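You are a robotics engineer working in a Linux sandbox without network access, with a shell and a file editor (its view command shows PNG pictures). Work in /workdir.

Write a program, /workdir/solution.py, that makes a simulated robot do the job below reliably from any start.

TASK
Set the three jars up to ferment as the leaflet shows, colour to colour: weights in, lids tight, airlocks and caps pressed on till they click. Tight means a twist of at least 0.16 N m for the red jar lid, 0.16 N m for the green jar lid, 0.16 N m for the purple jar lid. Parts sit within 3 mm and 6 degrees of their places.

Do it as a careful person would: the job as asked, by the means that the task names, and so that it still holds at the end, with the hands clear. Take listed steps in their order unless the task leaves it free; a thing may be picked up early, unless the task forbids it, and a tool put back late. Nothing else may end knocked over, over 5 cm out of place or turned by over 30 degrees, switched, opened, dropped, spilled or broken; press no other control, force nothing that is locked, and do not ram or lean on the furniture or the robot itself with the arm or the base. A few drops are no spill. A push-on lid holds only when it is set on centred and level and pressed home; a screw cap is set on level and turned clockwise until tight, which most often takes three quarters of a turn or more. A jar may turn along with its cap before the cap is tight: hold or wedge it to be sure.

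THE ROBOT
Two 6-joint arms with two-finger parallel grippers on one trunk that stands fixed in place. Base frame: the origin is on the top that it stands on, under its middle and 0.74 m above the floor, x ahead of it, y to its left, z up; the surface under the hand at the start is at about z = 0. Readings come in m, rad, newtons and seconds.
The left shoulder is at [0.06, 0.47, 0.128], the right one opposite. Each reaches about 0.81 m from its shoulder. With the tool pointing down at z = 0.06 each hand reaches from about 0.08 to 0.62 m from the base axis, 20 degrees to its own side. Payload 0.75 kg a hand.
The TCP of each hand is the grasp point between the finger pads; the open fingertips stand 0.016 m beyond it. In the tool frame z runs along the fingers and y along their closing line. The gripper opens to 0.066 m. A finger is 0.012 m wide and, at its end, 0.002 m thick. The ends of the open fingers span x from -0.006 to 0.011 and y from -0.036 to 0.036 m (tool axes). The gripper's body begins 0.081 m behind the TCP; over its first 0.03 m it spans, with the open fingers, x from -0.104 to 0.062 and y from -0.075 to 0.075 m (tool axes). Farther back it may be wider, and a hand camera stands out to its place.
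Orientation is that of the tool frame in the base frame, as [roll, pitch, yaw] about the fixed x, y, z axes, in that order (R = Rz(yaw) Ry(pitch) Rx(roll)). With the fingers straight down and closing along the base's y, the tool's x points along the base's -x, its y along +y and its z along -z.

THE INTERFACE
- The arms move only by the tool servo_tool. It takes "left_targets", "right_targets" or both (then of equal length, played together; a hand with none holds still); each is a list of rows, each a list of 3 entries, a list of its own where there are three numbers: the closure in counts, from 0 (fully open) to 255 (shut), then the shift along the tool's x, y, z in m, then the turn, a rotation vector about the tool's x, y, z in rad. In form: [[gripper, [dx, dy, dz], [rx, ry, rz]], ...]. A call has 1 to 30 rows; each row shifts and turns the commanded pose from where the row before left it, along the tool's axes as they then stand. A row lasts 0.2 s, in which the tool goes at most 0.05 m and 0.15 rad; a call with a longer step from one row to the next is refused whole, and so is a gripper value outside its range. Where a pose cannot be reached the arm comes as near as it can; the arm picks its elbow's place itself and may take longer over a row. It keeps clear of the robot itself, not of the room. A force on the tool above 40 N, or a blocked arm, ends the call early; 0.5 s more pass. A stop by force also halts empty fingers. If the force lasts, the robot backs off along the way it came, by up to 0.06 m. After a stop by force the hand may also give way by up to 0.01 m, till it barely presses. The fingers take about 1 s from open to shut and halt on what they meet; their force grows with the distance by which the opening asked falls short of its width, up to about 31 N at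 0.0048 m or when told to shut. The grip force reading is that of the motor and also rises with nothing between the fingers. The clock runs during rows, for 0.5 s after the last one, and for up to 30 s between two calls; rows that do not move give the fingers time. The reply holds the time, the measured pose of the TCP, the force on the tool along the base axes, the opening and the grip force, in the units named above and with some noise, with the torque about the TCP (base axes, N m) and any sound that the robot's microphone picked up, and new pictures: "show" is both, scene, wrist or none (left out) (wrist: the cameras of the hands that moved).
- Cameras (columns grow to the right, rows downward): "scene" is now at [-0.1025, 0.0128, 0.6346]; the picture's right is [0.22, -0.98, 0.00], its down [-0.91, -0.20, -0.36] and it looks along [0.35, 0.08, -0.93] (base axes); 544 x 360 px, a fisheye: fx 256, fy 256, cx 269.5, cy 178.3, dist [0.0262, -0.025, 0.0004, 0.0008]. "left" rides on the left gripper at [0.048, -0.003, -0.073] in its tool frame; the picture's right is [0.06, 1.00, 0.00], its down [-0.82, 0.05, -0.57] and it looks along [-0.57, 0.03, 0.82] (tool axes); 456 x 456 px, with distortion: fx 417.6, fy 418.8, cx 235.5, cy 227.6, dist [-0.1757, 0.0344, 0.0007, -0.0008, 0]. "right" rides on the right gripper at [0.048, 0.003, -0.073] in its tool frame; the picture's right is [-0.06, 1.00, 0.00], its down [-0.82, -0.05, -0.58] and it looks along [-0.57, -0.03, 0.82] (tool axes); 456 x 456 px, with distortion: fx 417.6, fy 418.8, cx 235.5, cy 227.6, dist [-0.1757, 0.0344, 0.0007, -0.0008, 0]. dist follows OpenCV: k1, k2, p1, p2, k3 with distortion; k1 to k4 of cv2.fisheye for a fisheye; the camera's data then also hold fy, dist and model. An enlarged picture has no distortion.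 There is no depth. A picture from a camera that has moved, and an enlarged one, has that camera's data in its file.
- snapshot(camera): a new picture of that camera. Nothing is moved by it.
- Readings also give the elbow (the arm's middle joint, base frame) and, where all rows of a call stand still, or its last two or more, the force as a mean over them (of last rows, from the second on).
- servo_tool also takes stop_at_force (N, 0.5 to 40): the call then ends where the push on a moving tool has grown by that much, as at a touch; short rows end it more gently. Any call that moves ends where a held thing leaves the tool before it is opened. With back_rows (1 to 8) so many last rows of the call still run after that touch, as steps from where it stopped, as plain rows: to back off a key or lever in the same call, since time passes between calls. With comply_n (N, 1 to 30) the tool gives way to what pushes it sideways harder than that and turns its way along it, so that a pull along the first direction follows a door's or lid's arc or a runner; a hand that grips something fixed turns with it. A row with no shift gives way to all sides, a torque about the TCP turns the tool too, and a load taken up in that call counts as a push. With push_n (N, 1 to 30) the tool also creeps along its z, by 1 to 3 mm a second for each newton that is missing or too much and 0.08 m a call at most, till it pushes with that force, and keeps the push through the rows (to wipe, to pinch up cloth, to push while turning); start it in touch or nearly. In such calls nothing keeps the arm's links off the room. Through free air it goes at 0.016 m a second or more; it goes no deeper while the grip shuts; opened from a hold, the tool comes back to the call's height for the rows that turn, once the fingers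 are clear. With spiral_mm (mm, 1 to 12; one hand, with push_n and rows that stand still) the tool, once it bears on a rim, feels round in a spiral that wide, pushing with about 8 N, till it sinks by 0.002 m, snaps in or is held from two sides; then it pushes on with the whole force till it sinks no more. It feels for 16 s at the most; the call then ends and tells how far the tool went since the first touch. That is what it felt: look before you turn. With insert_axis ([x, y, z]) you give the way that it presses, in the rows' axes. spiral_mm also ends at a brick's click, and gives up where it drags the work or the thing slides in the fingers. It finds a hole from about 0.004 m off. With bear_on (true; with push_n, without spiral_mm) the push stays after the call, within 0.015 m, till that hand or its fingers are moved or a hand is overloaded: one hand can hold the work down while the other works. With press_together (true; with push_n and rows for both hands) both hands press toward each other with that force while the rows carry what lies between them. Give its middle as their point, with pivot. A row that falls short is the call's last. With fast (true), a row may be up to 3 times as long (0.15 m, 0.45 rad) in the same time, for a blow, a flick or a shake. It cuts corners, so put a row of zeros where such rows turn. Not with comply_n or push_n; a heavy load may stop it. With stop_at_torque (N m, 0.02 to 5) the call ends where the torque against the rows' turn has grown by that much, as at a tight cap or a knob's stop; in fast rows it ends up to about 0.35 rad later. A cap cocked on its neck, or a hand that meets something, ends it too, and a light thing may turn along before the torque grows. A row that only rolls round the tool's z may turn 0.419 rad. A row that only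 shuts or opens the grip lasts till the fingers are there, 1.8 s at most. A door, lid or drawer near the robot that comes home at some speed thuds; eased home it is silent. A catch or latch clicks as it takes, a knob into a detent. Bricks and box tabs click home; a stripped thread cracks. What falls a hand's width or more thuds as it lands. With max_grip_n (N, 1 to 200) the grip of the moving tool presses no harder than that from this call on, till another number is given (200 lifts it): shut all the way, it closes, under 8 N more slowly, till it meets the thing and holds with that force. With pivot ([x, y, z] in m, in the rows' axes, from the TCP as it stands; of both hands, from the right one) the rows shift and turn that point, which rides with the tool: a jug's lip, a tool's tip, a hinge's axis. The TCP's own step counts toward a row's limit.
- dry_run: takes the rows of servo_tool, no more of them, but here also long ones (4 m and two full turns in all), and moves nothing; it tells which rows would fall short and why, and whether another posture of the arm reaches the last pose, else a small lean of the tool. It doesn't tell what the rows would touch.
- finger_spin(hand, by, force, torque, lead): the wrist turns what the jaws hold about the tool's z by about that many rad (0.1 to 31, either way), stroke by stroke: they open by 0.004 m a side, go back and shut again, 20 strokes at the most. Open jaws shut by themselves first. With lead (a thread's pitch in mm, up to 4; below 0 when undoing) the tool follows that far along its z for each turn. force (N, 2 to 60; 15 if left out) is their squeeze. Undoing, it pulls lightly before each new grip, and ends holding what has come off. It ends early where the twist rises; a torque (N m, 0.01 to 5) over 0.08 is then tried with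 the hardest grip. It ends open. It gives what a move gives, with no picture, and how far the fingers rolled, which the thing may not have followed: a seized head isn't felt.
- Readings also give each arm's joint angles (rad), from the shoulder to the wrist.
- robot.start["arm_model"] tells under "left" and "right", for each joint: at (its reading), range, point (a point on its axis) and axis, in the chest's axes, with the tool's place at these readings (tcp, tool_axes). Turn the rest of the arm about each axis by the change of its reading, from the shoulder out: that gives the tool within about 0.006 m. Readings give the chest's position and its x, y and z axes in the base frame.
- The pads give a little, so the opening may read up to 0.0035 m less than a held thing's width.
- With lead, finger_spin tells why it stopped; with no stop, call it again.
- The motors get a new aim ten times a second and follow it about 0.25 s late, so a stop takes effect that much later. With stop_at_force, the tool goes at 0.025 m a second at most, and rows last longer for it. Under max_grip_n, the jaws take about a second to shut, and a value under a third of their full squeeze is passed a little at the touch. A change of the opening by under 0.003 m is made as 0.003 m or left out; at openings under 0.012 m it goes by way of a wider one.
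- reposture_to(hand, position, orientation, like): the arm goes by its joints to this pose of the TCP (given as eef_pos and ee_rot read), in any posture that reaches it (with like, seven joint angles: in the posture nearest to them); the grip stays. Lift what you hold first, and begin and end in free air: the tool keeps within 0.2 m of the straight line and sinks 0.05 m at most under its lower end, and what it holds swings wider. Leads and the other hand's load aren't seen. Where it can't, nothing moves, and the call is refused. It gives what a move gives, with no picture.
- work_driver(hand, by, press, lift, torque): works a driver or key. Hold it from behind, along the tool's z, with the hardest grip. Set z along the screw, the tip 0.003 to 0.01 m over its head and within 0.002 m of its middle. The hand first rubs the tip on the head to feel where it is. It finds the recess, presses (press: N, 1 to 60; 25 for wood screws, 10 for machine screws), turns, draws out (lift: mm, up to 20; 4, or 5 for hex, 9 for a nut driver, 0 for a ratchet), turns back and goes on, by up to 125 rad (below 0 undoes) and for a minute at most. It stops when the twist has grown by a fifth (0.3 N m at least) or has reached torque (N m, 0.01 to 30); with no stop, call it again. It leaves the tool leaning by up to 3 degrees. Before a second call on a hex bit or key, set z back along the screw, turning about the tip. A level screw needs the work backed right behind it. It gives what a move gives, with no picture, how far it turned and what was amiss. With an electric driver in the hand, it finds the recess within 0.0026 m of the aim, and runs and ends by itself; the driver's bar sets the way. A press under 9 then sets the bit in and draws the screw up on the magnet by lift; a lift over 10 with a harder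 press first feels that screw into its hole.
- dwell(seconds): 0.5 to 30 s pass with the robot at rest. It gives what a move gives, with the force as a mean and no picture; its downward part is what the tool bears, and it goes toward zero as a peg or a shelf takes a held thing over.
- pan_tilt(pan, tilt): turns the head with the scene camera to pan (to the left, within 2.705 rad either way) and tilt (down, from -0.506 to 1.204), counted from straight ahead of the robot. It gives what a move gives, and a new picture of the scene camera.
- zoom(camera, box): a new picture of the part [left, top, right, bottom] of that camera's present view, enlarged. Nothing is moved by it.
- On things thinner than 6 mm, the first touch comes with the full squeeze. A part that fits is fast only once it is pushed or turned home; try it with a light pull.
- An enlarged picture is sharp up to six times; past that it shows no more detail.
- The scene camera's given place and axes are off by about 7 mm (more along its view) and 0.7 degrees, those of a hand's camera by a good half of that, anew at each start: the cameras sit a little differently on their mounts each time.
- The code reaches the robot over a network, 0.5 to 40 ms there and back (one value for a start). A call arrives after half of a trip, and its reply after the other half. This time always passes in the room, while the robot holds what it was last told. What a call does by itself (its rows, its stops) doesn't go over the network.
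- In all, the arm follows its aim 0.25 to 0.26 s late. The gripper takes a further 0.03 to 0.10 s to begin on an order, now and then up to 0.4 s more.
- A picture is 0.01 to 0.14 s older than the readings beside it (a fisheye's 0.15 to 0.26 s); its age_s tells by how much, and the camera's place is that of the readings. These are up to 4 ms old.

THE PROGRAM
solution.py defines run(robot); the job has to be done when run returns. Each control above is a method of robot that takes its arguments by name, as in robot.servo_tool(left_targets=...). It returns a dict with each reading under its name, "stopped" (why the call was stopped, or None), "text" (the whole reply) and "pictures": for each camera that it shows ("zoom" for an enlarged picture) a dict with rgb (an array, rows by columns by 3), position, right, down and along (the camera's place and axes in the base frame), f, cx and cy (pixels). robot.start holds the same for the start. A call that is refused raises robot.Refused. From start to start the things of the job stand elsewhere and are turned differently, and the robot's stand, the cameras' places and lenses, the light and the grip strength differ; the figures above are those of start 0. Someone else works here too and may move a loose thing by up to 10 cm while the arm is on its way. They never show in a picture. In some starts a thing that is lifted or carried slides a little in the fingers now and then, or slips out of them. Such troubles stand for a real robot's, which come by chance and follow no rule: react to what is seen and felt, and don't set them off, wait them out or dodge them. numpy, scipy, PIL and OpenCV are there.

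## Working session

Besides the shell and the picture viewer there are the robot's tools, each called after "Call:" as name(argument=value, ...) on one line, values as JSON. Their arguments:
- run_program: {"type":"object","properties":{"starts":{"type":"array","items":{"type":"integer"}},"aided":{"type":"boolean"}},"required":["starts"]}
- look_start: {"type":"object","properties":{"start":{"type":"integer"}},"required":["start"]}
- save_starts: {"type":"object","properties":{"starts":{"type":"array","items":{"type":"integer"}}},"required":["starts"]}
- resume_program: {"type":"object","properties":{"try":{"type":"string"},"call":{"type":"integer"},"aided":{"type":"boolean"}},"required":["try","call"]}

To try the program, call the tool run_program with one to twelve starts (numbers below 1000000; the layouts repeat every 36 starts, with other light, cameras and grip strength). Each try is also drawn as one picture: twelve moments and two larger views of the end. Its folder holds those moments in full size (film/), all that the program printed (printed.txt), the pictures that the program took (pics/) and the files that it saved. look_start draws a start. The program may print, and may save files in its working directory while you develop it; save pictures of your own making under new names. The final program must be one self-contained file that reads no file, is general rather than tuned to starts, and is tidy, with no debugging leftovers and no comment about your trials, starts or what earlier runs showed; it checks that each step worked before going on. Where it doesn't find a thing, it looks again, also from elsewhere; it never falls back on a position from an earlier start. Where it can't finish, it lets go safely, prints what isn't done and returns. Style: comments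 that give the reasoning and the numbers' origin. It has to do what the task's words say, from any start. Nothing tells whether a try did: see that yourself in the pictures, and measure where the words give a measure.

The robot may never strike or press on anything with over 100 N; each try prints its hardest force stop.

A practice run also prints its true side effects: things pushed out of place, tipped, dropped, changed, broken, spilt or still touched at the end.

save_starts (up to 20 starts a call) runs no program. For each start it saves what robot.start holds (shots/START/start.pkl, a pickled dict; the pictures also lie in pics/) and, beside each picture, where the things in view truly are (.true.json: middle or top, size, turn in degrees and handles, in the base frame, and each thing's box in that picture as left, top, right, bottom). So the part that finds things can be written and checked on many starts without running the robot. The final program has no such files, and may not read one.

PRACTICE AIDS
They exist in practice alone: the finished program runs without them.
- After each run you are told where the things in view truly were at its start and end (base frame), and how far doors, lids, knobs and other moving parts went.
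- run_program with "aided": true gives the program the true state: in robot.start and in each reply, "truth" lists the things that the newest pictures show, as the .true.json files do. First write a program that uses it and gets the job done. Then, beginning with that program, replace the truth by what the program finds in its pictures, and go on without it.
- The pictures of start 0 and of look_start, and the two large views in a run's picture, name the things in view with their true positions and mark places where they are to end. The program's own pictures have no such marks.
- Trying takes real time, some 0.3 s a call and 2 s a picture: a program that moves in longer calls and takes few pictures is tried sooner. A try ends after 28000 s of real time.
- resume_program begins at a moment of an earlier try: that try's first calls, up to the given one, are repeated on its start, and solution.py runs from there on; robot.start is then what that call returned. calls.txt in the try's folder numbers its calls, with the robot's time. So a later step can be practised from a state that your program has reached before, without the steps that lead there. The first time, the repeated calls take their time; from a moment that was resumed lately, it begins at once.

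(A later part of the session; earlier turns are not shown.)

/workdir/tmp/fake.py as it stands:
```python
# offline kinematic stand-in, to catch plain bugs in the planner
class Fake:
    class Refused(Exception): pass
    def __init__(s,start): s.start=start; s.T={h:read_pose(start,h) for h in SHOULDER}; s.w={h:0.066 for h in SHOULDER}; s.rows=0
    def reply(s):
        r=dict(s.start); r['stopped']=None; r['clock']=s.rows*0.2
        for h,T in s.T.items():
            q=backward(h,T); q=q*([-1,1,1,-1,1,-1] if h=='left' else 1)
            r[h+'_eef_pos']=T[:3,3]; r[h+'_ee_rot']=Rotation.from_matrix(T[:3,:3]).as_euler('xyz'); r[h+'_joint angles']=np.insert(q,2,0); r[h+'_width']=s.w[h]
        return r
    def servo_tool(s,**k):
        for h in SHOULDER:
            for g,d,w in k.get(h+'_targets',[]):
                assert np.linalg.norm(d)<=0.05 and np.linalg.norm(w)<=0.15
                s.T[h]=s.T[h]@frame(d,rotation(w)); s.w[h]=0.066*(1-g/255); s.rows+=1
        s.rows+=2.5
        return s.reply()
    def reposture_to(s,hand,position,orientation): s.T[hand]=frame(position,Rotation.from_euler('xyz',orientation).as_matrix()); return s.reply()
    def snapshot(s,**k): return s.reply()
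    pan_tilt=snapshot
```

```bash
cd /workdir && cat src/j_fit.py src/k_job.py tmp/dev.py
```

```text
# ------------------------------------------------------------------ fitting

# Heights in mm over a part's seat: where it comes to rest under a light push, and
# where it would land on the rim instead.
RESTS = {JAR: (0, 28), WEIGHT: (0, 26), LID: (5.5, 13), AIRLOCK: (2, 9), CAP: (2, 9.5)}
# Where else to try when it lands on the rim, in mm.
PROBES = [(0, 0)] + [(r * np.cos(a), r * np.sin(a)) for r, n in ((1.8, 4), (3.4, 6)) for a in np.arange(n) * 2 * np.pi / n + r]


def line_up(world, arm, goal, height):
    """Holds the part over its goal. High up and with the hand leaning, the arm's
    error grows to millimetres, so there the goal is taken from the lid as the
    same picture shows it."""
    part = arm.held
    lid = world.part(LID, part.colour)
    seen, spread = lid.pose, np.array([4 * MM, 4 * MM, 1.5 * MM, 0.2 * DEG, 0.2 * DEG, 0.01 * DEG])
    for _ in range(3):
        view = check_hold(arm, 0.5)
        if part.kind in (AIRLOCK, CAP):
            blank(view, view.hidden, Thing(part.kind, pose=arm.pose() @ arm.in_hand))
            starts = [shift(x * MM, y * MM) @ seen for x, y in ((0, 0), (4, 0), (-4, 0), (0, 4), (0, -4))]
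            pose, share = highest(refine([view], lid, start, spread, world) for start in starts)
            if share > 0.4:
                goal, seen = frame(pose[:3, 3] - seen[:3, 3]) @ goal, frame(pose[:3, 3], seen[:3, :3])
        miss = difference(shift(z=height) @ goal, arm.pose() @ arm.in_hand)
        hold_at(arm, goal, height)
        if np.hypot(*miss[:2]) < 3 * MM and np.linalg.norm(miss[3:]) < 3 * DEG:
            break
    return goal


def enter(world, arm):
    """Brings the held part into the mouth of its seat. Returns the pose that it is to have there."""
    part = arm.held
    rest, rim = np.array(RESTS[part.kind]) * MM
    aim = line_up(world, arm, hover(world, arm, seat(world, part), GRIPS[part.kind].rise), rim + 6 * MM)
    for x, y in PROBES:
        goal = shift(x * MM, y * MM) @ aim
        hold_at(arm, goal, rim + 4 * MM)
        if rim < 20 * MM or lower(arm, goal, rim - 10 * MM) < rim - 4 * MM:
            if part.kind is WEIGHT:
                hold_at(arm, goal, 7 * MM)
            if lower(arm, goal, rest - 3 * MM, 0.004) < rest + 4.5 * MM and holding(arm):
                return goal
        lower(arm, goal, rim + 4 * MM)
    raise Trouble(f'the {part} does not go into its place')


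def set_in(world, arm):
    """Jars and weights just rest in their places. In a jar's neck there is little room to open the fingers."""
    part = arm.held
    enter(world, arm)
    arm.ease()
    let_go(arm, seat(world, part), 19 * MM if part.kind is WEIGHT else None)


def press_on(world, arm):
    """Presses harder and harder until the click. The robot stops itself at a reading of 40 N."""
    part, arm.sounds = arm.held, ''
    goal = enter(world, arm)
    try:
        for force in range(3, 37, 3):
            height = height_over(arm, goal)
            if 'snap' in arm.sounds or height < -6 * MM:
                break
            arm.bear_down(shift(z=height) @ goal @ inverse(arm.in_hand), goal[:3, 3], force)
        arm.ease()
    except Stopped:
        arm.anchor()
    if 'snap' not in arm.sounds:
        raise Trouble(f'the {part} did not click')
    let_go(arm, seat(world, part))


# A lid goes down its thread by this much a radian.
THREAD_LEAD = 3.8 * MM / (2 * np.pi)
# The reading at which a lid is tight: the 0.16 N m asked for, and as much again for the wrist's friction.
TIGHT = 0.32


def stroke(arm, axis, way, lead):
    """Joint angles for turning the hand about a lid's axis (way 1: clockwise) as far as the arm easily goes."""
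    path, tool = [arm.q], inverse(axis) @ arm.pose()
    for angle in way * np.arange(6, 360, 6) * DEG:
        q = arm.joints_for(axis @ turn_z(-angle) @ shift(z=-lead * angle) @ tool)
        if q is None or np.abs(q - path[-1]).max() > 0.3 or strain(q) > max(strain(path[0]) + 0.4, 1.2):
            break
        path.append(q)
    return path[1:]


def proves_tight(arm, axis):
    """Leans on the lid in small steps. One that is not tight just follows."""
    tool = inverse(axis) @ arm.pose(arm.command)
    for angle in np.arange(1, 13) * 0.014:
        q = arm.joints_for(axis @ turn_z(-angle) @ tool, 0.08)
        if q is None:
            break
        arm.send([q, q, q])
        if arm.reply[arm.side + '_wrist_torque'][2] > TIGHT:
            arm.ease()
            return True
    return False


def screw_on(world, arm):
    lid = arm.held
    goal = enter(world, arm)
    turned, tight = 0.0, False
    while not tight:
        before, path = arm.pose(), stroke(arm, goal, 1, THREAD_LEAD)
        if turned > 8 * np.pi:
            raise Trouble(f'the {lid} does not catch its thread')
        if len(path) < 3:
            arm.set_grip(FULL_OPENING)
            path = stroke(arm, goal, -1, 0)
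            if len(path) > 3:
                arm.follow(path, learn=False)
            arm.set_grip(0)
            if len(path) <= 3 or not holding(arm):
                raise Trouble(f'the {lid} cannot be gripped anew')
            continue
        try:
            arm.follow(path, 0.01, 0.06, learn=False, stop_at_torque=0.2)
        except Stopped:
            arm.anchor()
            tight = proves_tight(arm, goal)
        turned += (0.1 - difference(arm.pose(), before)[5]) % (2 * np.pi) - 0.1
    if turned < np.pi or height_over(arm, goal) > 5 * MM:
        raise Trouble(f'the {lid} sits askew on its thread')
    let_go(arm, seat(world, lid))


FITTINGS = {JAR: set_in, WEIGHT: set_in, LID: screw_on, AIRLOCK: press_on, CAP: press_on}


# ----------------------------------------------------------------- the job

class Job:
    def __init__(self, robot):
        self.robot, self.world, self.head = robot, World(), None
        self.arms = [Arm(robot, side) for side in SHOULDER]

    def use(self, arm=None):
        """Only one arm is ever over the table."""
        for other in self.arms:
            if other is not arm:
                park(self.world, other)

    def loose(self, kind=None):
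        return [part for part in self.world.parts if not part.done and kind in (None, part.kind)]

    def look_over(self, view=None):
        world, weights = self.world, self.loose(WEIGHT)
        self.use()
        before = [part.pose for part in weights if part.pose is not None]
        found = survey(view or self.head.map(), world, [world.block, *self.loose()])
        # The weights are alike: each jar gets the one that lies most to its side.
        poses = [part.pose for part in weights if part in found]
        poses += [old for old in before if all(np.linalg.norm((old - new)[:3, 3]) > 0.03 for new in poses)]
        poses = sorted(poses[:len(weights)], key=lambda pose: pose[1, 3])
        for part, pose in itertools.zip_longest(weights[::-1], poses):
            part.pose = pose

    def prepare(self):
        world = self.world
        self.use()
        self.head = Head(self.robot)
        view = self.head.map()
        self.head.find_rack(view, world)
        find_table(view, world)
        world.leaflet.pose, _ = find_leaflet(view)
        self.look_over(view)
        for arm in self.arms:
            self.use(arm)
            calibrate(world, arm)

    def take(self, part, goal, fitting):
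        cost, arm, in_hand = plan(self.world, self.arms, part, part.pose, goal, fitting)
        if arm is None:
            raise Trouble(f'there is no way to take the {part}')
        self.use(arm)
        pick(self.world, arm, part, in_hand)
        return arm

    def move_aside(self, part):
        spot = free_spot(self.world, self.arms, part)
        put_down(self.world, self.take(part, spot, False), spot)

    def fit(self, part):
        world = self.world
        if part.pose is None:
            raise Lost(f'the {part} is nowhere to be seen')
        cost = plan(world, self.arms, part, part.pose, seat(world, part), True)[0]
        if cost > EASY and (cost == np.inf or not part.moved):
            self.move_aside(part)
            part.moved = True
        FITTINGS[part.kind](world, self.take(part, seat(world, part), True))
        part.done = True

    def make_room(self):
        """Parts that lie so close to the rack that the filled rack would bar the way to them are moved first."""
        world = self.world
        for part in self.loose():
            if part.pose is not None and part.kind is not JAR:
                then = plan(later(world, part), self.arms, part, part.pose, None, False)[0]
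                if then > EASY and plan(world, self.arms, part, part.pose, None, False)[0] < then - 1:
                    self.persist(part, self.move_aside, 2)

    def recover(self):
        """Frees the hands after a trouble: what they still hold is put down, what they lost is forgotten."""
        for arm in self.arms:
            if arm.held is not None:
                if holding(arm):
                    try:
                        put_down(self.world, arm, free_spot(self.world, [arm], arm.held))
                    except Trouble as trouble:
                        print(trouble)
                if arm.held is not None:
                    let_go(arm, None)

    def persist(self, part, step, attempts):
        for _ in range(attempts):
            try:
                self.look_over()
                return step(part)
            except Trouble as trouble:
                print(f'{part}: {trouble}')
                self.recover()

    def turn_order(self, kind):
        """The jars come from the left and the lids from the right, and the far place goes first, so
        that nothing has to pass over a finished one. The middle airlock needs room at its sides."""
        order = {LID: (0, 1, 2), AIRLOCK: (1, 0, 2), CAP: (0, 1, 2)}.get(kind, (2, 1, 0))
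        return [self.world.part(kind, COLOURS[i]) for i in order]

    def work(self):
        self.prepare()
        self.make_room()
        for kind in KINDS:
            for part in self.turn_order(kind):
                if all(self.world.part(earlier, part.colour).done for earlier in KINDS[:KINDS.index(kind)]):
                    self.persist(part, self.fit, 4)


def run(robot):
    job = Job(robot)
    try:
        job.work()
        job.use()
    except Trouble as trouble:
        print(trouble)
    print('Not done: ' + ', '.join(map(str, job.loose())) if job.loose() else 'All three jars are set up.')


import pickle,time,os,traceback,builtins,resource
np.set_printoptions(precision=1,suppress=True,linewidth=200)
LOG=open('log.txt','a'); SPY=[None]
def log(*a):
    r=SPY[0]; builtins.print(f'[{r.n} {r.clock:.0f}]' if r else '',*a,file=LOG,flush=True)
TROUBLES=[]
def print(*a): log('PRINT',*a); TROUBLES.append(' '.join(map(str,a)))
def extra(r): return [l for l in r['text'].splitlines() if not l.startswith(('left','right','chest','head','clock','picture','stops so far','truth'))]
class Spy:
    """counts calls, keeps the newest truth"""
    def __init__(s,robot,n=0):
        s.r=robot; s.n=n; s.start=robot.start; s.Refused=robot.Refused; s.truth={}; s.clock=0; s.now=[]; s.pics=0; s.keep(robot.start); SPY[0]=s
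    def keep(s,r):
        s.last=r; s.clock=r.get('clock') or s.clock
        if r.get('pictures'):
            s.pics+=1; s.now=r.get('truth') or []
            for t in s.now:
                o=s.truth.get(t['name']); s.truth[t['name']]=t
    def __getattr__(s,k):
        if k.startswith('__'): raise AttributeError(k)
        def f(**a):
            s.n+=1
            try: r=getattr(s.r,k)(**a)
            except s.Refused as e: log('REFUSED',k,e); raise
            s.keep(r)
            e=extra(r)
            if e and k in('servo_tool','reposture_to','dwell'): log('    reply:',[x[:150] for x in e])
            return r
        return f
NAMES={(JAR,'red'):'jar of peppers',(JAR,'green'):'jar of pickles',(JAR,'purple'):'jar of beets'}
def tname(p): return NAMES.get((p.kind,p.colour)) or {WEIGHT:'glass weight',LID:p.colour+' jar lid',AIRLOCK:p.colour+' airlock',CAP:p.colour+' airlock cap'}[p.kind]
def true_of(p,near=None,now=None):
    c=[t for t in (SPY[0].now if now is None else now) if t['name']==tname(p)]
    if not c: return None
    return min(c,key=lambda t:0 if near is None else np.linalg.norm(np.array(t['centre'])-near))
def versus(p,pose,now=None):
    if pose is None: return 'no pose'
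    m=apply(pose,p.kind.middle); t=true_of(p,m,now)
    if t is None: return f'at {m/MM} (no truth)'
    return f"at {m/MM} true-est {(np.array(t['centre'])-m)/MM} tilt est {angle_between(pose[:3,2],EZ)/DEG:.0f} true {t['tilt']}"
_vi=View.__init__
def _vinit(self,picture,balance=True):
    _vi(self,picture,balance)
    if balance and np.asarray(picture['rgb']).dtype==np.uint8: self.raw=np.asarray(picture['rgb'])
    self.truth=SPY[0].now if SPY[0] else []
View.__init__=_vinit
def pack(v):
    d=v.__dict__|{'channels':{},'hidden':cv2.imencode('.png',(v.hidden>0.01).astype(np.uint8))[1]}
    if 'raw' in d: d['raw']=cv2.imencode('.png',d['raw'])[1]; d['rgb']=None
    else: d['rgb']=cv2.imencode('.png',np.clip(v.rgb*160,0,255).astype(np.uint8))[1]
    return d
def world_state(w): return dict(things=[{k:v for k,v in t.__dict__.items() if k!='kind'} for t in w.fixed+w.parts],rest={k:v for k,v in w.__dict__.items() if isinstance(v,(np.ndarray,float,int))})
def arm_state(a,w): return {k:(w.parts.index(v) if k=='held' and v else v) for k,v in a.__dict__.items() if k not in('robot','reply','world')}
JOB=[None]
def save_state(job,tag):
    w=job.world
    st=dict(n=job.robot.n,world=world_state(w),head=(job.head.correction,job.head.wide.__dict__|{'rgb':None,'raw':None,'hidden':None,'channels':{}}),arms=[arm_state(a,w) for a in job.arms])
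    pickle.dump(st,open(f'state_{job.robot.n}.pkl','wb')); log(f'======== {tag}  (state {job.robot.n}) cpu {time.process_time():.0f}')
def load_state(robot,fn):
    st=pickle.load(open(fn,'rb')); job=Job(Spy(robot,st['n'])); w=job.world
    for t,d in zip(w.fixed+w.parts,st['world']['things']): t.__dict__.update(d)
    w.__dict__.update(st['world']['rest']); job.head=Head.__new__(Head); job.head.robot=job.robot; job.head.correction=st['head'][0]
    v=View.__new__(View); v.__dict__.update(st['head'][1]); job.head.wide=v
    for a,d in zip(job.arms,st['arms']):
        q=a.q; a.__dict__.update(d); a.held=None if d['held'] is None else w.parts[d['held']]; log('resume',fn,a.side,np.abs(q-a.q).max().round(4)); a.q=q
    return job
SHOTS=[]
def shot(tag,view,sets=(),**more):
    im=np.clip(view.rgb*200,0,255).astype(np.uint8)[...,::-1].copy()
    for kind,pose,col in sets:
        if pose is not None:
            for p in view.project(placed(kind.edges(apply(inverse(pose),view.eye)),pose)[:,:3]):
                if np.all(np.abs(p)<5000): cv2.circle(im,tuple(np.round(p*4).astype(int)),3,col,-1,cv2.LINE_AA,2)
    n=len(SHOTS); cv2.putText(im,f'{n} {tag}',(3,14),0,0.5,(255,0,0)); cv2.imwrite('s%03d.jpg'%n,im,[1,92])
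    job=JOB[0]
    pickle.dump(dict(tag=tag,view=pack(view),sets=[(k.name,p) for k,p,_ in sets],world=job and world_state(job.world),arms=job and [arm_state(a,job.world) for a in job.arms],**more),open('s%03d.pkl'%n,'wb')); SHOTS.append(tag)
    return f's{n}'
RED,GREEN=(0,0,255),(0,255,0)
def state(a,tag,goal=None):
    r=a.reply; s=a.side; d=None if goal is None or a.held is None else difference(a.pose()@a.in_hand,goal)
    log('  ',tag,'' if d is None else 'off %s %s'%(d[:3]/MM,d[3:]/DEG),'F',np.array(r[s+'_contact_force']).round(),'Tz %.2f'%r[s+'_wrist_torque'][2],'w %.1f'%(r[s+'_width']/MM))
def wrap(name,owner=None):
    def deco(f):
        g=getattr(owner,name) if owner else globals()[name]
        h=lambda *a,**k: f(g,*a,**k)
        if owner: setattr(owner,name,h)
        else:
            globals()[name]=h
            for kk,v in FITTINGS.items():
                if v is g: FITTINGS[kk]=h
        return h
    return deco
@wrap('__init__',Job)
def _(g,self,robot): JOB[0]=self; g(self,robot)
@wrap('view',Arm)
def _(g,self): self.__dict__.pop('seen',None); v=g(self); LASTV[0]=v; return v
LASTV=[None]
@wrap('check_hold')
def _(g,arm,*a,**k):
    before,part=arm.in_hand,arm.held
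    try: r=g(arm,*a,**k)
    except Trouble: log('  hold LOST',part,'w=%.1f'%(arm.opening/MM),versus(part,arm.pose()@before),shot(f'LOST hold {part}',LASTV[0],[(part.kind,arm.pose()@before,RED)])); raise
    d=difference(arm.in_hand@shift(*part.kind.middle),before@shift(*part.kind.middle)); v=LASTV[0]
    log('  hold',part,'w=%.1f'%(arm.opening/MM),'chg',d[:3]/MM,d[3:]/DEG,versus(part,arm.pose()@arm.in_hand),shot(f'hold {part}',v,[(part.kind,arm.pose()@before,GREEN),(part.kind,arm.pose()@arm.in_hand,RED)],before=before,side=arm.side))
    return r
@wrap('sight')
def _(g,world,views,part,*a,**k):
    for v in views[:-1]: shot(f'aside {part}',v)
    try: pose=g(world,views,part,*a,**k)
    except Trouble: log('  sight LOST',part,versus(part,part.pose),shot(f'LOST {part}',views[-1],[(part.kind,part.pose,RED)],part=world.parts.index(part),nviews=len(views))); raise
    log('  sight',part,'chg',(apply(pose,part.kind.middle)-part.middle)/MM,versus(part,pose),shot(f'sight {part}',views[-1],[(part.kind,pose,RED)],part=world.parts.index(part),nviews=len(views))); return pose
@wrap('calibrate')
def _(g,world,arm,*a,**k):
    r=g(world,arm,*a,**k); log('calibrated',arm.side,np.round(r[0]*10) if r else '','err',arm.error[:10]/DEG,arm.error[10:]/MM,'mount',arm.mount[:3]/MM); return r
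@wrap('survey')
def _(g,view,world,things,*a,**k):
    t0=time.process_time(); found=g(view,world,things,*a,**k); bad=[]
    for p in things:
        if p.kind is BLOCK: continue
        t=true_of(p,None if p.pose is None else p.middle,TRUTH[0])
        if p not in found or (t and np.linalg.norm(t['centre']-p.middle)>0.012): bad.append(f"{p} ({found.get(p,0):.2f}) {versus(p,p.pose,TRUTH[0])} true {t and t['centre']}")
    s=shot('map',view,[(p.kind,p.pose,RED) for p in things if p in found],things=[(world.fixed+world.parts).index(p) for p in things],truth=TRUTH[0]) if bad or len(SHOTS)==0 else ''
    log('  survey %.1fs'%(time.process_time()-t0),len(found),'of',len(things),s,''.join('\n        BAD '+b for b in bad)); return found
TRUTH=[[]]; FIRST={}
@wrap('zoom',Head)
def _(g,self,*a):
    r=g(self,*a); TRUTH[0]=TRUTH[0]+[t for t in SPY[0].now if not any(t['name']==o['name'] and np.linalg.norm(np.subtract(t['centre'],o['centre']))<0.003 for o in TRUTH[0])]; return r
@wrap('map',Head)
def _(g,self,*a):
    old=TRUTH[0]; TRUTH[0]=[]; v=g(self,*a)
    for t in TRUTH[0]:
        c=[o for o in old if o['name']==t['name']]
        if c and min(np.linalg.norm(np.subtract(t['centre'],o['centre'])) for o in c)>0.0025: log('    changed:',t['name'],np.array(t['centre'])/MM,'tilt',t['tilt'],'' if len(c)>1 else f"from {np.array(c[0]['centre'])/MM}")
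    return v
@wrap('persist',Job)
def _(g,self,part,step,*a): save_state(self,f'{step.__name__} {part}'); return g(self,part,step,*a)
@wrap('pick')
def _(g,world,arm,part,in_hand,*a,**k):
    log('  pick',part,arm.side,'lean %.0f'%(angle_between(in_hand[:3,2],-EZ)/DEG*np.sign(in_hand[0,2])),'cpu %.0f'%time.process_time()); return g(world,arm,part,in_hand,*a,**k)
@wrap('lower')
def _(g,arm,goal,height,*a,**k):
    try: return g(arm,goal,height,*a,**k)
    finally: state(arm,'lower to %.1f'%(height/MM),goal)
@wrap('bear_down',Arm)
def _(g,self,tool,point,force):
    try: return g(self,tool,point,force)
    finally: state(self,f'bear {force}',frame(point,(tool@self.in_hand)[:3,:3]) if self.held else None)
@wrap('line_up')
def _(g,world,arm,goal,*a,**k):
    r=g(world,arm,goal,*a,**k); log('  lined up',(r[:3,3]-goal[:3,3])/MM); return r
@wrap('proves_tight')
def _(g,arm,axis):
    r=g(arm,axis); state(arm,f'proof {r}',axis); return r
@wrap('let_go')
def _(g,arm,pose,*a,**k):
    part=arm.held; state(arm,f'let go {part}',pose); return g(arm,pose,*a,**k)
@wrap('free_spot')
def _(g,world,arms,part,*a,**k):
    t0=time.process_time(); r=g(world,arms,part,*a,**k); log('  free spot',part,r[:3,3]/MM,'%.0fs'%(time.process_time()-t0)); return r
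def verdict(job):
    job.head.map(); T=TRUTH[0]; out=[]
    jars={c:true_of(job.world.part(JAR,c),None,T) for c in COLOURS}
    for p in job.world.parts:
        j=jars[p.colour]; base=np.array(j['centre']) if j and p.kind is not JAR else apply(job.world.rack.pose,(0,POCKET_Y[p.colour],0.065))
        t=true_of(p,base,T) or SPY[0].truth.get(tname(p))
        if t is None: continue
        d=(np.array(t['centre'])-base)/MM-[0,0,{JAR:0,WEIGHT:41,LID:53,AIRLOCK:95,CAP:133}[p.kind]]
        log('  END',p,d,t['tilt'])
        if np.hypot(*d[:2])>2.5+(p.kind is JAR)*2 or abs(d[2])>2.1 or t['tilt']>4: out.append(f"{p.colour[0]}{p.kind.name[0].upper()}{d.round().astype(int)}")
    return ' '.join(out)
def experiment(robot):
    if robot.start.get('clock'):
        job=load_state(robot,open('/workdir/tmp/resume.txt').read().strip()); job.prepare=job.make_room=lambda: None
        return resumed(job)
    _run(Spy(robot))
def resumed(job): job.work(); job.use()
_run=run
def run(robot):
    try:
        experiment(robot)
        v=verdict(JOB[0]) if SPY[0].truth else ''
    except Exception as e:
        v='CRASH '+repr(e)+' < '.join(f'{f.name}:{f.lineno}' for f in traceback.extract_tb(e.__traceback__)[::-1][:6]); log(traceback.format_exc())
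    s=f'calls {SPY[0].n} pics {SPY[0].pics} cpu {time.process_time():.0f} MB {resource.getrusage(0).ru_maxrss//1024} troubles {len(TROUBLES)-1} | {(TROUBLES or [""])[-1][:150]} | {v}'
    log('SUMMARY',s); builtins.print(s)
```

```bash
cd /workdir && cat tmp/dv.py tmp/lg.sh tmp/sh.py tmp/smoke.py
```

```text
import pickle,json,glob,sys,time,re
for _f in sorted(glob.glob('/workdir/src/[a-y]_*.py')): exec(compile(open(_f).read(),_f,'exec'))
np.set_printoptions(precision=2,suppress=True,linewidth=200)
def truths(s):
    seen={}
    for c in ['scene','left','right']:
        for t in json.load(open(f'/workdir/shots/{s%36}/pics/000_{c}.true.json'))['things']:
            seen[(t['name'],tuple(t['centre']))]=t
    return list(seen.values())
def img8(v,gain=200): return np.clip(v.rgb*gain,0,255).astype(np.uint8)[...,::-1].copy()
def draw(v,sets,scale=1,crop=None,gain=200,tag=''):
    im=img8(v,gain); o=np.zeros(2)
    if crop is not None:
        c=np.maximum(np.array(crop,int),0); im=im[c[1]:c[3],c[0]:c[2]]; o=c[:2]
    im=cv2.resize(im,None,fx=scale,fy=scale,interpolation=cv2.INTER_CUBIC if scale>1 else cv2.INTER_AREA)
    for uv,col in sets:
        for p in uv:
            if np.all(np.abs(p)<5000): cv2.circle(im,tuple(np.round(((p-o+0.5)*scale-0.5)*4).astype(int)),4,col,-1,cv2.LINE_AA,2)
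    cv2.putText(im,tag,(3,14),0,0.5,(255,0,0))
    return im
def dots(v,kind,pose): return v.project(placed(kind.edges(apply(inverse(pose),v.eye)),pose)[:,:3])
def montage(ims,cols,name='/workdir/tmp/g.png',w=None):
    if w: ims=[cv2.resize(i,(w,int(i.shape[0]*w/i.shape[1])),interpolation=cv2.INTER_AREA) for i in ims]
    H=max(i.shape[0] for i in ims);W=max(i.shape[1] for i in ims)
    ims=[cv2.copyMakeBorder(i,0,H-i.shape[0],0,W-i.shape[1],0) for i in ims]
    cols=min(cols,len(ims))
    while len(ims)%cols: ims.append(ims[0]*0)
    cv2.imwrite(name,np.vstack([np.hstack(ims[r:r+cols]) for r in range(0,len(ims),cols)]))
def load_map(s):
    log=pickle.load(open(f'/workdir/runs/012_start{s}/log.pkl','rb'))
    return table_map([t['pictures']['zoom'] for t in log['tiles']]),log
SS=(2,8,14,18,20,23,24,26,28,34)
def mkview(d):
    v=View.__new__(View); v.__dict__.update(d); v.channels={}
    if d['hidden'].dtype==np.uint8 and d['hidden'].ndim<2 or d['hidden'].shape[-1]==1:
        v.hidden=cv2.imdecode(d['hidden'],0).astype(np.float32)
        v.rgb=balanced(cv2.imdecode(d['raw'],1).astype(np.float32)) if d['rgb'] is None else cv2.imdecode(d['rgb'],1).astype(np.float32)/160
    else: v.rgb=v.rgb.astype(np.float32); v.hidden=v.hidden.astype(np.float32)
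    return v
KIND={k.name:k for k in (*KINDS,RACK,BLOCK)}
def mkworld(ws):
    w=World()
    for t,d in zip(w.fixed+w.parts,ws['things']): t.__dict__.update(d)
    w.__dict__.update(ws['rest']); return w
def mkarms(w,states):
    arms=[]
    for d in states:
        a=Arm.__new__(Arm); a.__dict__.update(d); a.held=None if d['held'] is None else w.parts[d['held']]; arms.append(a)
    return arms
class Shot:
    def __init__(s,run,n=None):
        s.fn=run if n is None else f'/workdir/runs/{run.replace("_","_start")}/s{n:03d}.pkl'; d=pickle.load(open(s.fn,'rb')); s.__dict__.update(d)
        s.name=re.sub(r'.*runs/(\d+)_start(\d+)/s0*(\d+).pkl',r'\1_\2/\3',s.fn)
        s.view=mkview(d['view']); s.world=mkworld(d['world']); s.arms=mkarms(s.world,d['arms']); s.sets=[(KIND[k],p) for k,p in d['sets']]
        if 'side' in d: s.arm=s.arms[list(SHOULDER).index(d['side'])]
def shots(runs,pat):
    for r in runs.split():
        for d in sorted(glob.glob(f'/workdir/runs/{r.replace("_","_start") if "_" in r else r+"_*"}')):
            for l in open(d+'/log.txt'):
                m=re.search(r' s(\d+)\s*$',l)
                if m and re.search(pat,l): yield Shot(f'{d}/s{int(m[1]):03d}.pkl')
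NAMES={(JAR,'red'):'jar of peppers',(JAR,'green'):'jar of pickles',(JAR,'purple'):'jar of beets'}
def tname(p): return NAMES.get((p.kind,p.colour)) or {WEIGHT:'glass weight',LID:p.colour+' jar lid',AIRLOCK:p.colour+' airlock',CAP:p.colour+' airlock cap'}[p.kind]
def true_of(p,near,now):
    c=[t for t in now if t['name']==tname(p)]
    return min(c,key=lambda t:np.linalg.norm(np.array(t['centre'])-near)) if c else None
from PIL import Image
def true_frame(rack):
    """maps true coordinates into the program's frame"""
    x,y=rack[:2,3]; return rack@inverse(shift(0.3 if x<0.32 else 0.35,round(y/0.05)*0.05))
def cal_views(run,side,n=12):
    d=f'/workdir/runs/{run.replace("_","_start")}'; S=int(run.split('_')[1]); st=pickle.load(open(sorted(glob.glob(d+'/state_*.pkl'),key=lambda f:int(f.split('_')[-1][:-4]))[0],'rb'))
    w=mkworld(st['world']); arm=mkarms(w,st['arms'])[list(SHOULDER).index(side)]
    def pic(fn):
        p=json.load(open(fn)); p['rgb']=np.array(Image.open(fn[:-4]+'png').convert('RGB')); return p
    gm=[s.view.given_mount for s in [Shot(f) for f in glob.glob('/workdir/runs/030_start13/s03[0-4].pkl')+glob.glob('/workdir/runs/030_start13/s027.pkl')] if hasattr(s.view,'given_mount') and np.sign(s.view.given_mount[1,3])==(1 if side=='right' else -1)][0]
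    views=[]
    for i,fn in enumerate(sorted(glob.glob(f'{d}/pics/*_{side}.json'),key=lambda f:int(f.split('/')[-1].split('_')[0]))[1:n+1]):
        v=View(pic(fn)); v.given_mount=gm; v.q=backward(side,v.pose@inverse(gm)); v.opening=(0.066,0.04,0.055,0.025)[i%4]; views.append(v)
    return w,arm,views
#!/bin/bash
# lg.sh RUN_S [grep -v pattern]: log without noise
sed '/Traceback/,$d' /workdir/runs/${1/_/_start}/log.txt | grep -v "${2:-BAD}" | sed 's/  */ /g; s/weight for the //; s/tilt est/tilt/' | cut -c1-170
# montage of a run's sNNN.jpg: sh.py RUN_startS sel [cols] [w]   (sel = a:b or i,j,k); several "RUN:sel" pairs with +
import sys,glob,cv2,numpy as np
out=[]
for item in sys.argv[1].split('+'):
    run,sel=item.split('/')
    d=glob.glob(f'/workdir/runs/{run.replace("_","_start")}')[0]
    ids=[int(i) for i in sel.split(',') if i] if ':' not in sel else range(int(sel.split(':')[0]),int(sel.split(':')[1]))
    out+=[f'{d}/s{i:03d}.jpg' for i in ids]
cols=int(sys.argv[2]) if len(sys.argv)>2 else 4; w=int(sys.argv[3]) if len(sys.argv)>3 else 400
ims=[cv2.imread(f) for f in out]; ims=[i for i in ims if i is not None]
ims=[cv2.resize(i,(w,int(w*i.shape[0]/i.shape[1])),interpolation=cv2.INTER_AREA if w<i.shape[1] else cv2.INTER_CUBIC) for i in ims]
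H=max(i.shape[0] for i in ims); ims=[cv2.copyMakeBorder(i,0,H-i.shape[0],0,0,0) for i in ims]
cols=min(cols,len(ims))
while len(ims)%cols: ims.append(ims[0]*0)
cv2.imwrite('/workdir/tmp/g.png',np.vstack([np.hstack(ims[r:r+cols]) for r in range(0,len(ims),cols)]))
# runs solution.py offline on a layout with stubs for seeing: smoke.py START
import sys,os,pickle,tempfile,json
S=int(sys.argv[1]); os.chdir(tempfile.mkdtemp()); here=os.getcwd()
exec(compile(open('/workdir/solution.py').read(),'solution.py','exec')); exec(open('/workdir/tmp/fake.py').read())
L=pickle.load(open(f'/workdir/runs/012_start{S}/log.pkl','rb'))
r=Fake(L['start']); _rep=r.reply; W=[0]; tiles=itertools.cycle(L['tiles'])
def rep():
    x=_rep(); x['pictures']={h:L['start']['pictures'][h] for h in SHOULDER}
    for h in SHOULDER:
        if r.w[h]<0.001: x[h+'_width']=W[0]
        x[h+'_wrist_torque']=[0,0,0.4]
    x['text']='heard: snap' if B[0] else ''; B[0]=0; return x
r.reply=rep; B=[0]; TW=[0]
_st=r.servo_tool
def st(**k):
    x=_st(**k)
    if 'stop_at_torque' in k:
        TW[0]+=1
        if TW[0]%3==0: x['stopped']='torque'
    return x
r.servo_tool=st
r.pan_tilt=lambda **k: L['scene']; r.zoom=lambda **k: next(tiles)
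_pk=pick
def pick(world,arm,part,in_hand,*a,**k): W[0]=GRIPS[part.kind].width; return _pk(world,arm,part,in_hand,*a,**k)
_bd=Arm.bear_down
def bd(s,t,p,f): B[0]=f>8; _bd(s,t,p,0)
Arm.bear_down=bd
_prep=Job.prepare
def prep(self):
    global refine,survey,sight,support
    _prep(self)
    refine=lambda views,thing,pose,*a,**k:(pose,1.0)
    sight=lambda world,views,part,*a,**k: part.pose
    support=lambda view,kind,pose,steps: np.zeros(len(steps))
    Head.map=lambda s:None; survey=lambda v,w,things,*a:{t:1 for t in things if t.pose is not None}
Job.prepare=prep
calibrate=lambda *a: None
shot=lambda *a,**k:''
Arm.lag=lambda s,q,way: np.zeros(6)
run(r); builtins.print(here+'/log.txt')
```

View /workdir/start0/pics/000_scene.png

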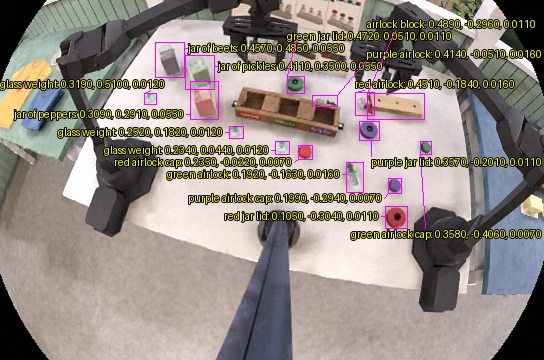

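```bash
cd /workdir && ls runs | tail -20 && ls runs/030_start12 | head -30 && tmp/lg.sh 030_12 | head -150
```

```text
016_start14
017_start14
018_start14
019_start14
020_start14
021_start14
022_start14
023_start14
024_start14
025_start14
026_start14
027_start14
028_start14
029_start14
030_start1
030_start11
030_start12
030_start13
030_start7
030_start9
calls.txt
film
film.png
log.txt
pics
printed.txt
s000.jpg
s000.pkl
s001.jpg
s001.pkl
s002.jpg
s002.pkl
s003.jpg
s003.pkl
s004.jpg
s004.pkl
s005.jpg
s005.pkl
s006.jpg
s006.pkl
s007.jpg
s007.pkl
s008.jpg
s008.pkl
s009.jpg
s009.pkl
s010.jpg
s010.pkl
s011.jpg
s011.pkl
[13 10] survey 12.8s 16 of 16 s0 
[37 77] calibrated left [1. 4. 2. 2. 2. 2. 2. 1. 2. 2. 2. 4.] err [-0.4 -0.2 0.4 1.5 -2.5 -1.1 0. -0.1 0.1 0.2] [-31.8 -1.8 -0.9 -0.6 -0.2 1. ] mount [-0.9 1.3 2. ]
[64 147] calibrated right [5. 4. 2. 4. 3. 4. 3. 2. 3. 3. 1. 3.] err [-0.6 0.7 -1.1 1.2 1.3 1. -0. 0.2 -0.2 -0.4] [-21. 0.6 0.9 0.7 0.2 0.5] mount [-0.9 4.3 -1.4]
[64 147] ======== fit purple jar (state 64) cpu 28
[73 158] survey 0.5s 16 of 16 s1 
[73 158] pick purple jar left lean -24 cpu 30
[75 164] sight LOST purple jar at [328.3 342.6 55. ] true-est [-62.3 -12.6 -0. ] tilt 0 true 0 s2
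[75 164] PRINT purple jar: the purple jar is not where it was
[84 168] changed: jar of beets [266. 330. 55.] tilt 0 from [349. 340. 55.]
[84 168] survey 0.8s 16 of 16 s3 
[84 168] pick purple jar left lean -24 cpu 33
[86 175] sight purple jar chg [-4.7 -1.7 1.3] at [240.8 330.6 56.3] true-est [25.2 -0.6 -1.3] tilt 0 true 0 s4
[94 185] hold purple jar w=55.7 chg [-0.6 0.1 -0. ] [-0.7 -1.8 0.1] at [241.4 331. 71. ] true-est [24.6 -1. -2. ] tilt 2 true 0 s5
[96 193] hold purple jar w=55.7 chg [-0.6 -0.1 -0.8] [-0.1 0.2 0.2] at [ 271.9 -104.5 99.6] true-est [23.1 -0.5 -3.6] tilt 1 true 3 s6
[101 197] hold purple jar w=55.7 chg [ 0.1 -0.1 -0.6] [ 0.7 1.7 -0.6] at [ 275.7 -104.8 100.5] true-est [23.3 -1.2 -3.5] tilt 2 true 2 s7
[105 201] lined up [0. 0. 0.]
[110 206] lower to 18.0 off [ 0.1 0.7 16.6] [0.2 0.1 0. ] F [ 1. -2. 3.] Tz -0.12 w 55.7
[111 208] lower to -3.0 off [ 0.4 -1. 3.5] [-0.5 -0.2 0. ] F [ 6. -8. 14.] Tz -0.06 w 55.7
[112 209] let go purple jar off [ 0.3 -0.9 3.5] [ -0.3 -0.7 -90. ] F [-3. 4. -7.] Tz 0.07 w 55.7
[114 213] ======== fit green jar (state 114) cpu 34
[123 219] changed: jar of beets [ 300. -105. 65.] tilt 0 from [266. 330. 55.]
[123 219] survey 0.3s 15 of 15 s8 
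[123 219] pick green jar left lean -0 cpu 36
[125 227] sight green jar chg [-2. -2.9 0.4] at [ 40.5 169.8 55.5] true-est [23.5 -0.8 -0.5] tilt 0 true 0 s9
[132 237] hold green jar w=55.7 chg [ 4.3 -0.2 -2.8] [-0.5 0.5 -0.4] at [ 40.3 170.5 68.1] true-est [21.7 -4.5 -3.1] tilt 1 true 1 s10
[134 245] hold green jar w=55.7 chg [ 0.1 0.3 -0.3] [-0.3 0. 0.4] at [281.2 6.5 105.3] true-est [23.8 -4.5 -3.3] tilt 1 true 1 s11
[136 247] hold green jar w=55.7 chg [ 0.1 0.1 -0. ] [ 0. -0.1 0.4] at [276.3 0.9 98. ] true-est [23.7 -4.9 -3. ] tilt 0 true 0 s12
[140 250] lined up [0. 0. 0.]
[145 255] lower to 18.0 off [ 1.1 2. 17.4] [0.4 0.2 0. ] F [ 2. -1. 2.] Tz -0.05 w 55.7
[146 257] lower to -3.0 off [1.1 2.2 3.6] [ 0.3 0.1 -0. ] F [ 5. -5. 18.] Tz -0.06 w 55.7
[147 258] let go green jar off [1.3 2.1 3.5] [ 0.1 0.1 -90. ] F [ 2. -3. -4.] Tz -0.03 w 55.7
[149 262] ======== fit red jar (state 149) cpu 37
[158 267] changed: jar of pickles [301. 0. 65.] tilt 0 from [ 64. 169. 55.]
[158 267] survey 0.4s 14 of 14 s13 
[158 267] pick red jar left lean -0 cpu 39
[160 275] sight red jar chg [-1.7 -0.5 0.5] at [140.2 105.5 55.5] true-est [23.8 -1.5 -0.5] tilt 0 true 0 s14
[171 288] hold red jar w=55.7 chg [3.2 0. 1.6] [0. 0. 0.] at [136.4 108.4 62.1] true-est [26.6 -2.4 0.9] tilt 0 true 0 s15
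[173 293] hold red jar w=55.7 chg [ 0.3 -0. 0.3] [-0. 0.9 -0.6] at [276.8 108.2 98. ] true-est [23.2 -4.2 2. ] tilt 1 true 1 s16
[176 296] hold red jar w=55.7 chg [-0.2 -0.1 -2.6] [-0. 0.5 -0.1] at [275.6 107. 100.8] true-est [23.4 -4. -0.8] tilt 0 true 1 s17
[180 299] lined up [0. 0. 0.]
[185 304] lower to 18.0 off [ 1.2 2.2 22. ] [ 0.3 -0. 0.1] F [ 4. -5. 15.] Tz 0.00 w 55.7
[186 306] lower to -3.0 off [ 1.5 0.4 20.7] [-0.8 -0.7 0.1] F [-3. 8. 35.] Tz -0.13 w 55.7
[187 308] lower to 32.0 off [-0.3 -1.2 30.9] [-0.3 -0.4 -0.1] F [-9. 13. -7.] Tz 0.01 w 55.7
[190 312] lower to 18.0 off [ 0.4 -0.7 18.3] [0.1 0.1 0.1] F [ 2. -0. 2.] Tz -0.04 w 55.7
[191 313] lower to -3.0 off [ 1.1 -0.8 1.2] [0. 0.1 0. ] F [ 4. -4. 14.] Tz 0.03 w 55.7
[192 315] let go red jar off [0.4 1.3 1.2] [ 0. 0. -90.] F [ 1. -1. -4.] Tz 0.03 w 55.7
[194 319] ======== fit purple jar (state 194) cpu 40
[203 323] changed: jar of peppers [300. 104. 65.] tilt 0 from [164. 104. 55.]
[203 323] survey 0.4s 13 of 13 s18 
[203 323] free spot purple jar [160. 100. 0.] 1s
[203 323] pick purple jar left lean -0 cpu 43
[205 332] sight purple jar chg [-1.4 -1.6 -1.7] at [150.1 206. 10.3] true-est [23.9 -1. 1.7] tilt 0 true 0 s19
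[213 341] hold purple jar w=12.5 chg [-0.2 0. -0.2] [ 0.2 0.5 -0. ] at [150.4 204.4 23.2] true-est [23.6 -0.4 1.8] tilt 0 true 0 s20
[215 345] hold purple jar w=12.5 chg [-0.3 -0.5 0.6] [ 0.1 0.2 -0. ] at [157.3 99.3 24.7] true-est [24.7 -1.3 1.3] tilt 0 true 1 s21
[218 348] lower to -2.0 off [-0.7 0.2 -2.2] [ 0.1 -0. 0. ] F [ 2. -3. 14.] Tz -0.01 w 12.5
[218 348] let go purple jar off [-0.7 0.2 -2.2] [ 0.1 -0. 0. ] F [ 2. -3. 14.] Tz -0.01 w 12.5
[221 358] pick purple jar right lean -0 cpu 44
[224 368] sight purple jar chg [ 0.6 0.3 -0.2] at [160.6 100.3 11.8] true-est [23.4 -1.3 0.2] tilt 0 true 0 s22
[235 380] hold purple jar w=12.5 chg [-3.2 0.2 1.9] [ 0.2 0.3 -0. ] at [157.9 104.3 30.9] true-est [23.1 -1.3 2.1] tilt 1 true 1 s23
[237 386] hold purple jar w=12.5 chg [ 0.3 -0.3 -0.6] [-0.2 -0.6 -0. ] at [ 276.8 -104.3 130.5] true-est [24.2 -0.7 2.5] tilt 0 true 0 s24
[241 389] lined up [0. 0. 0.]
[242 391] lower to 16.0 off [ 0.4 1.5 15.8] [-0.1 -0. -0. ] F [1. 1. 6.] Tz 0.01 w 12.5
[246 396] lower to -3.0 off [-0.1 0.5 -0.8] [ 0.2 -0.2 -0.1] F [1. 1. 5.] Tz 0.01 w 12.5
[247 397] let go purple jar off [-0.2 0.3 -0.5] [-0. -0.3 74.9] F [-0. -0. -2.] Tz 0.00 w 12.5
[249 399] ======== fit green jar (state 249) cpu 46
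[258 404] changed: glass weight [ 300. -104. 106.] tilt 0 
[258 404] survey 0.5s 12 of 12 s25 
[258 404] pick green jar left lean -0 cpu 48
[260 412] sight green jar chg [ 0.1 0.7 -1.4] at [292.3 222.4 10.6] true-est [23.7 -1.4 1.4] tilt 0 true 0 s26
[268 421] hold green jar w=12.5 chg [-0.3 0.6 1. ] [-0.2 0.8 0. ] at [291.9 224.4 21.6] true-est [24.1 -2.4 2.4] tilt 1 true 0 s27
[270 427] hold green jar w=12.5 chg [ 0.7 -0.7 0.3] [ 0.1 0.1 -0. ] at [273. 1.4 141.8] true-est [23. -0.4 2.2] tilt 1 true 1 s28
[275 432] hold green jar w=12.5 chg [-0.3 0. -0.2] [ 0.3 -0.1 -0. ] at [275.7 0.7 138. ] true-est [23.3 -0.7 2. ] tilt 0 true 1 s29
[276 433] lined up [0. 0. 0.]
[277 435] lower to 16.0 off [ 0.3 -1.1 17.3] [-0.1 0. 0. ] F [ 12. -22. 5.] Tz -0.03 w 12.5
[282 440] lower to -3.0 off [ 0.3 -0.6 -2. ] [-0.3 -0.1 -0.1] F [ 13. -23. 4.] Tz 0.00 w 12.5
[283 441] let go green jar off [ 0.8 -1.2 -0.3] [ -0.3 -0.5 -60.1] F [-1. 1. -2.] Tz -0.01 w 12.5
[285 443] ======== fit red jar (state 285) cpu 50
[294 448] changed: glass weight [300. 0. 106.] tilt 0 
[294 448] survey 0.4s 11 of 11 s30 
[294 448] pick red jar left lean -0 cpu 52
[296 454] sight red jar chg [ 0.7 -0.5 -2.2] at [316.5 434.5 9.7] true-est [24.5 -0.5 2.3] tilt 0 true 0 s31
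[304 464] hold red jar w=12.5 chg [0.1 0.3 0.4] [-0.1 0. 0. ] at [317.7 434.4 24. ] true-est [24.3 -0.4 3. ] tilt 0 true 0 s32
[306 469] hold red jar w=12.5 chg [ 0.1 -0.5 0.4] [-0.1 0.7 0. ] at [275.2 107.6 133.3] true-est [23.8 -0.6 1.7] tilt 1 true 1 s33
[310 473] lined up [0. 0. 0.]
[315 477] lower to 16.0 off [ 0.8 -0.8 17.1] [-0. 0. 0.3] F [ 0. -1. 5.] Tz -0.01 w 12.5
[318 481] lower to -3.0 off [ 0.6 -0.8 -1.5] [-0.4 -0.2 0.2] F [-4. 6. 4.] Tz -0.03 w 12.5
[319 482] let go red jar off [ 0.7 -0.9 -1.5] [ -0.2 -0.4 -59.8] F [-4. 4. -5.] Tz 0.05 w 12.5
[321 485] ======== fit red lid (state 321) cpu 53
[330 489] changed: glass weight [300. 105. 106.] tilt 0 
[330 489] survey 0.3s 10 of 10 s34 
[330 489] free spot red lid [ 100. -100. 0.] 1s
[330 489] pick red lid right lean -0 cpu 55
[332 497] sight red lid chg [-4.4 3.9 2.8] at [ 69. -271.9 12.8] true-est [26. -3.1 -1.8] tilt 0 true 0 s35
[342 508] hold red lid w=54.8 chg [-0.9 -0.3 0.3] [-0.2 0.3 0. ] at [ 68.7 -271.6 23.4] true-est [26.3 -3.4 -2.4] tilt 0 true 0 s36
[344 511] hold red lid w=54.8 chg [0.2 0.7 0.1] [ 0.1 0. -0. ] at [ 102.8 -101.2 22.4] true-est [25.2 -2.8 -1.4] tilt 0 true 1 s37
[349 516] lower to -2.0 off [0. 0.8 1.7] [0.2 0. 0.1] F [ 0. 5. 16.] Tz 0.04 w 54.8
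[349 516] let go red lid off [0. 0.8 1.7] [0.2 0. 0.1] F [ 0. 5. 16.] Tz 0.04 w 54.8
[352 524] pick red lid left lean -0 cpu 56
[355 534] sight red lid chg [ 2. -1. 1.2] at [ 102. -101. 11.2] true-est [23. -1. -0.2] tilt 0 true 0 s38
[366 546] hold red lid w=53.9 chg [-0.1 0. -1.1] [-0.5 0.1 0. ] at [ 102.1 -104. 24.7] true-est [22.9 -1. -0.7] tilt 1 true 1 s39
[368 551] hold red lid w=53.9 chg [ 0.3 0.1 -0.5] [0.1 0.4 0. ] at [278.1 106.6 130.9] true-est [23.9 -1.6 -0.9] tilt 1 true 1 s40
[370 553] lined up [0. 0. 0.]
[373 556] lower to 2.5 off [ 0.3 -0.1 7.6] [-0.3 -0.4 -0. ] F [ 5. -6. 18.] Tz 0.03 w 53.9
[388 627] reply: ['stopped in row 17 (left hand): the torque grew by the amount asked; the commanded pose is now the measured one']
[394 633] proof True off [-2.2 -1.5 8.6] [ -0.1 -0.4 117.6] F [ 1. -1. -2.] Tz -0.01 w 54.5
[394 633] PRINT red lid: the red lid sits askew on its thread
```

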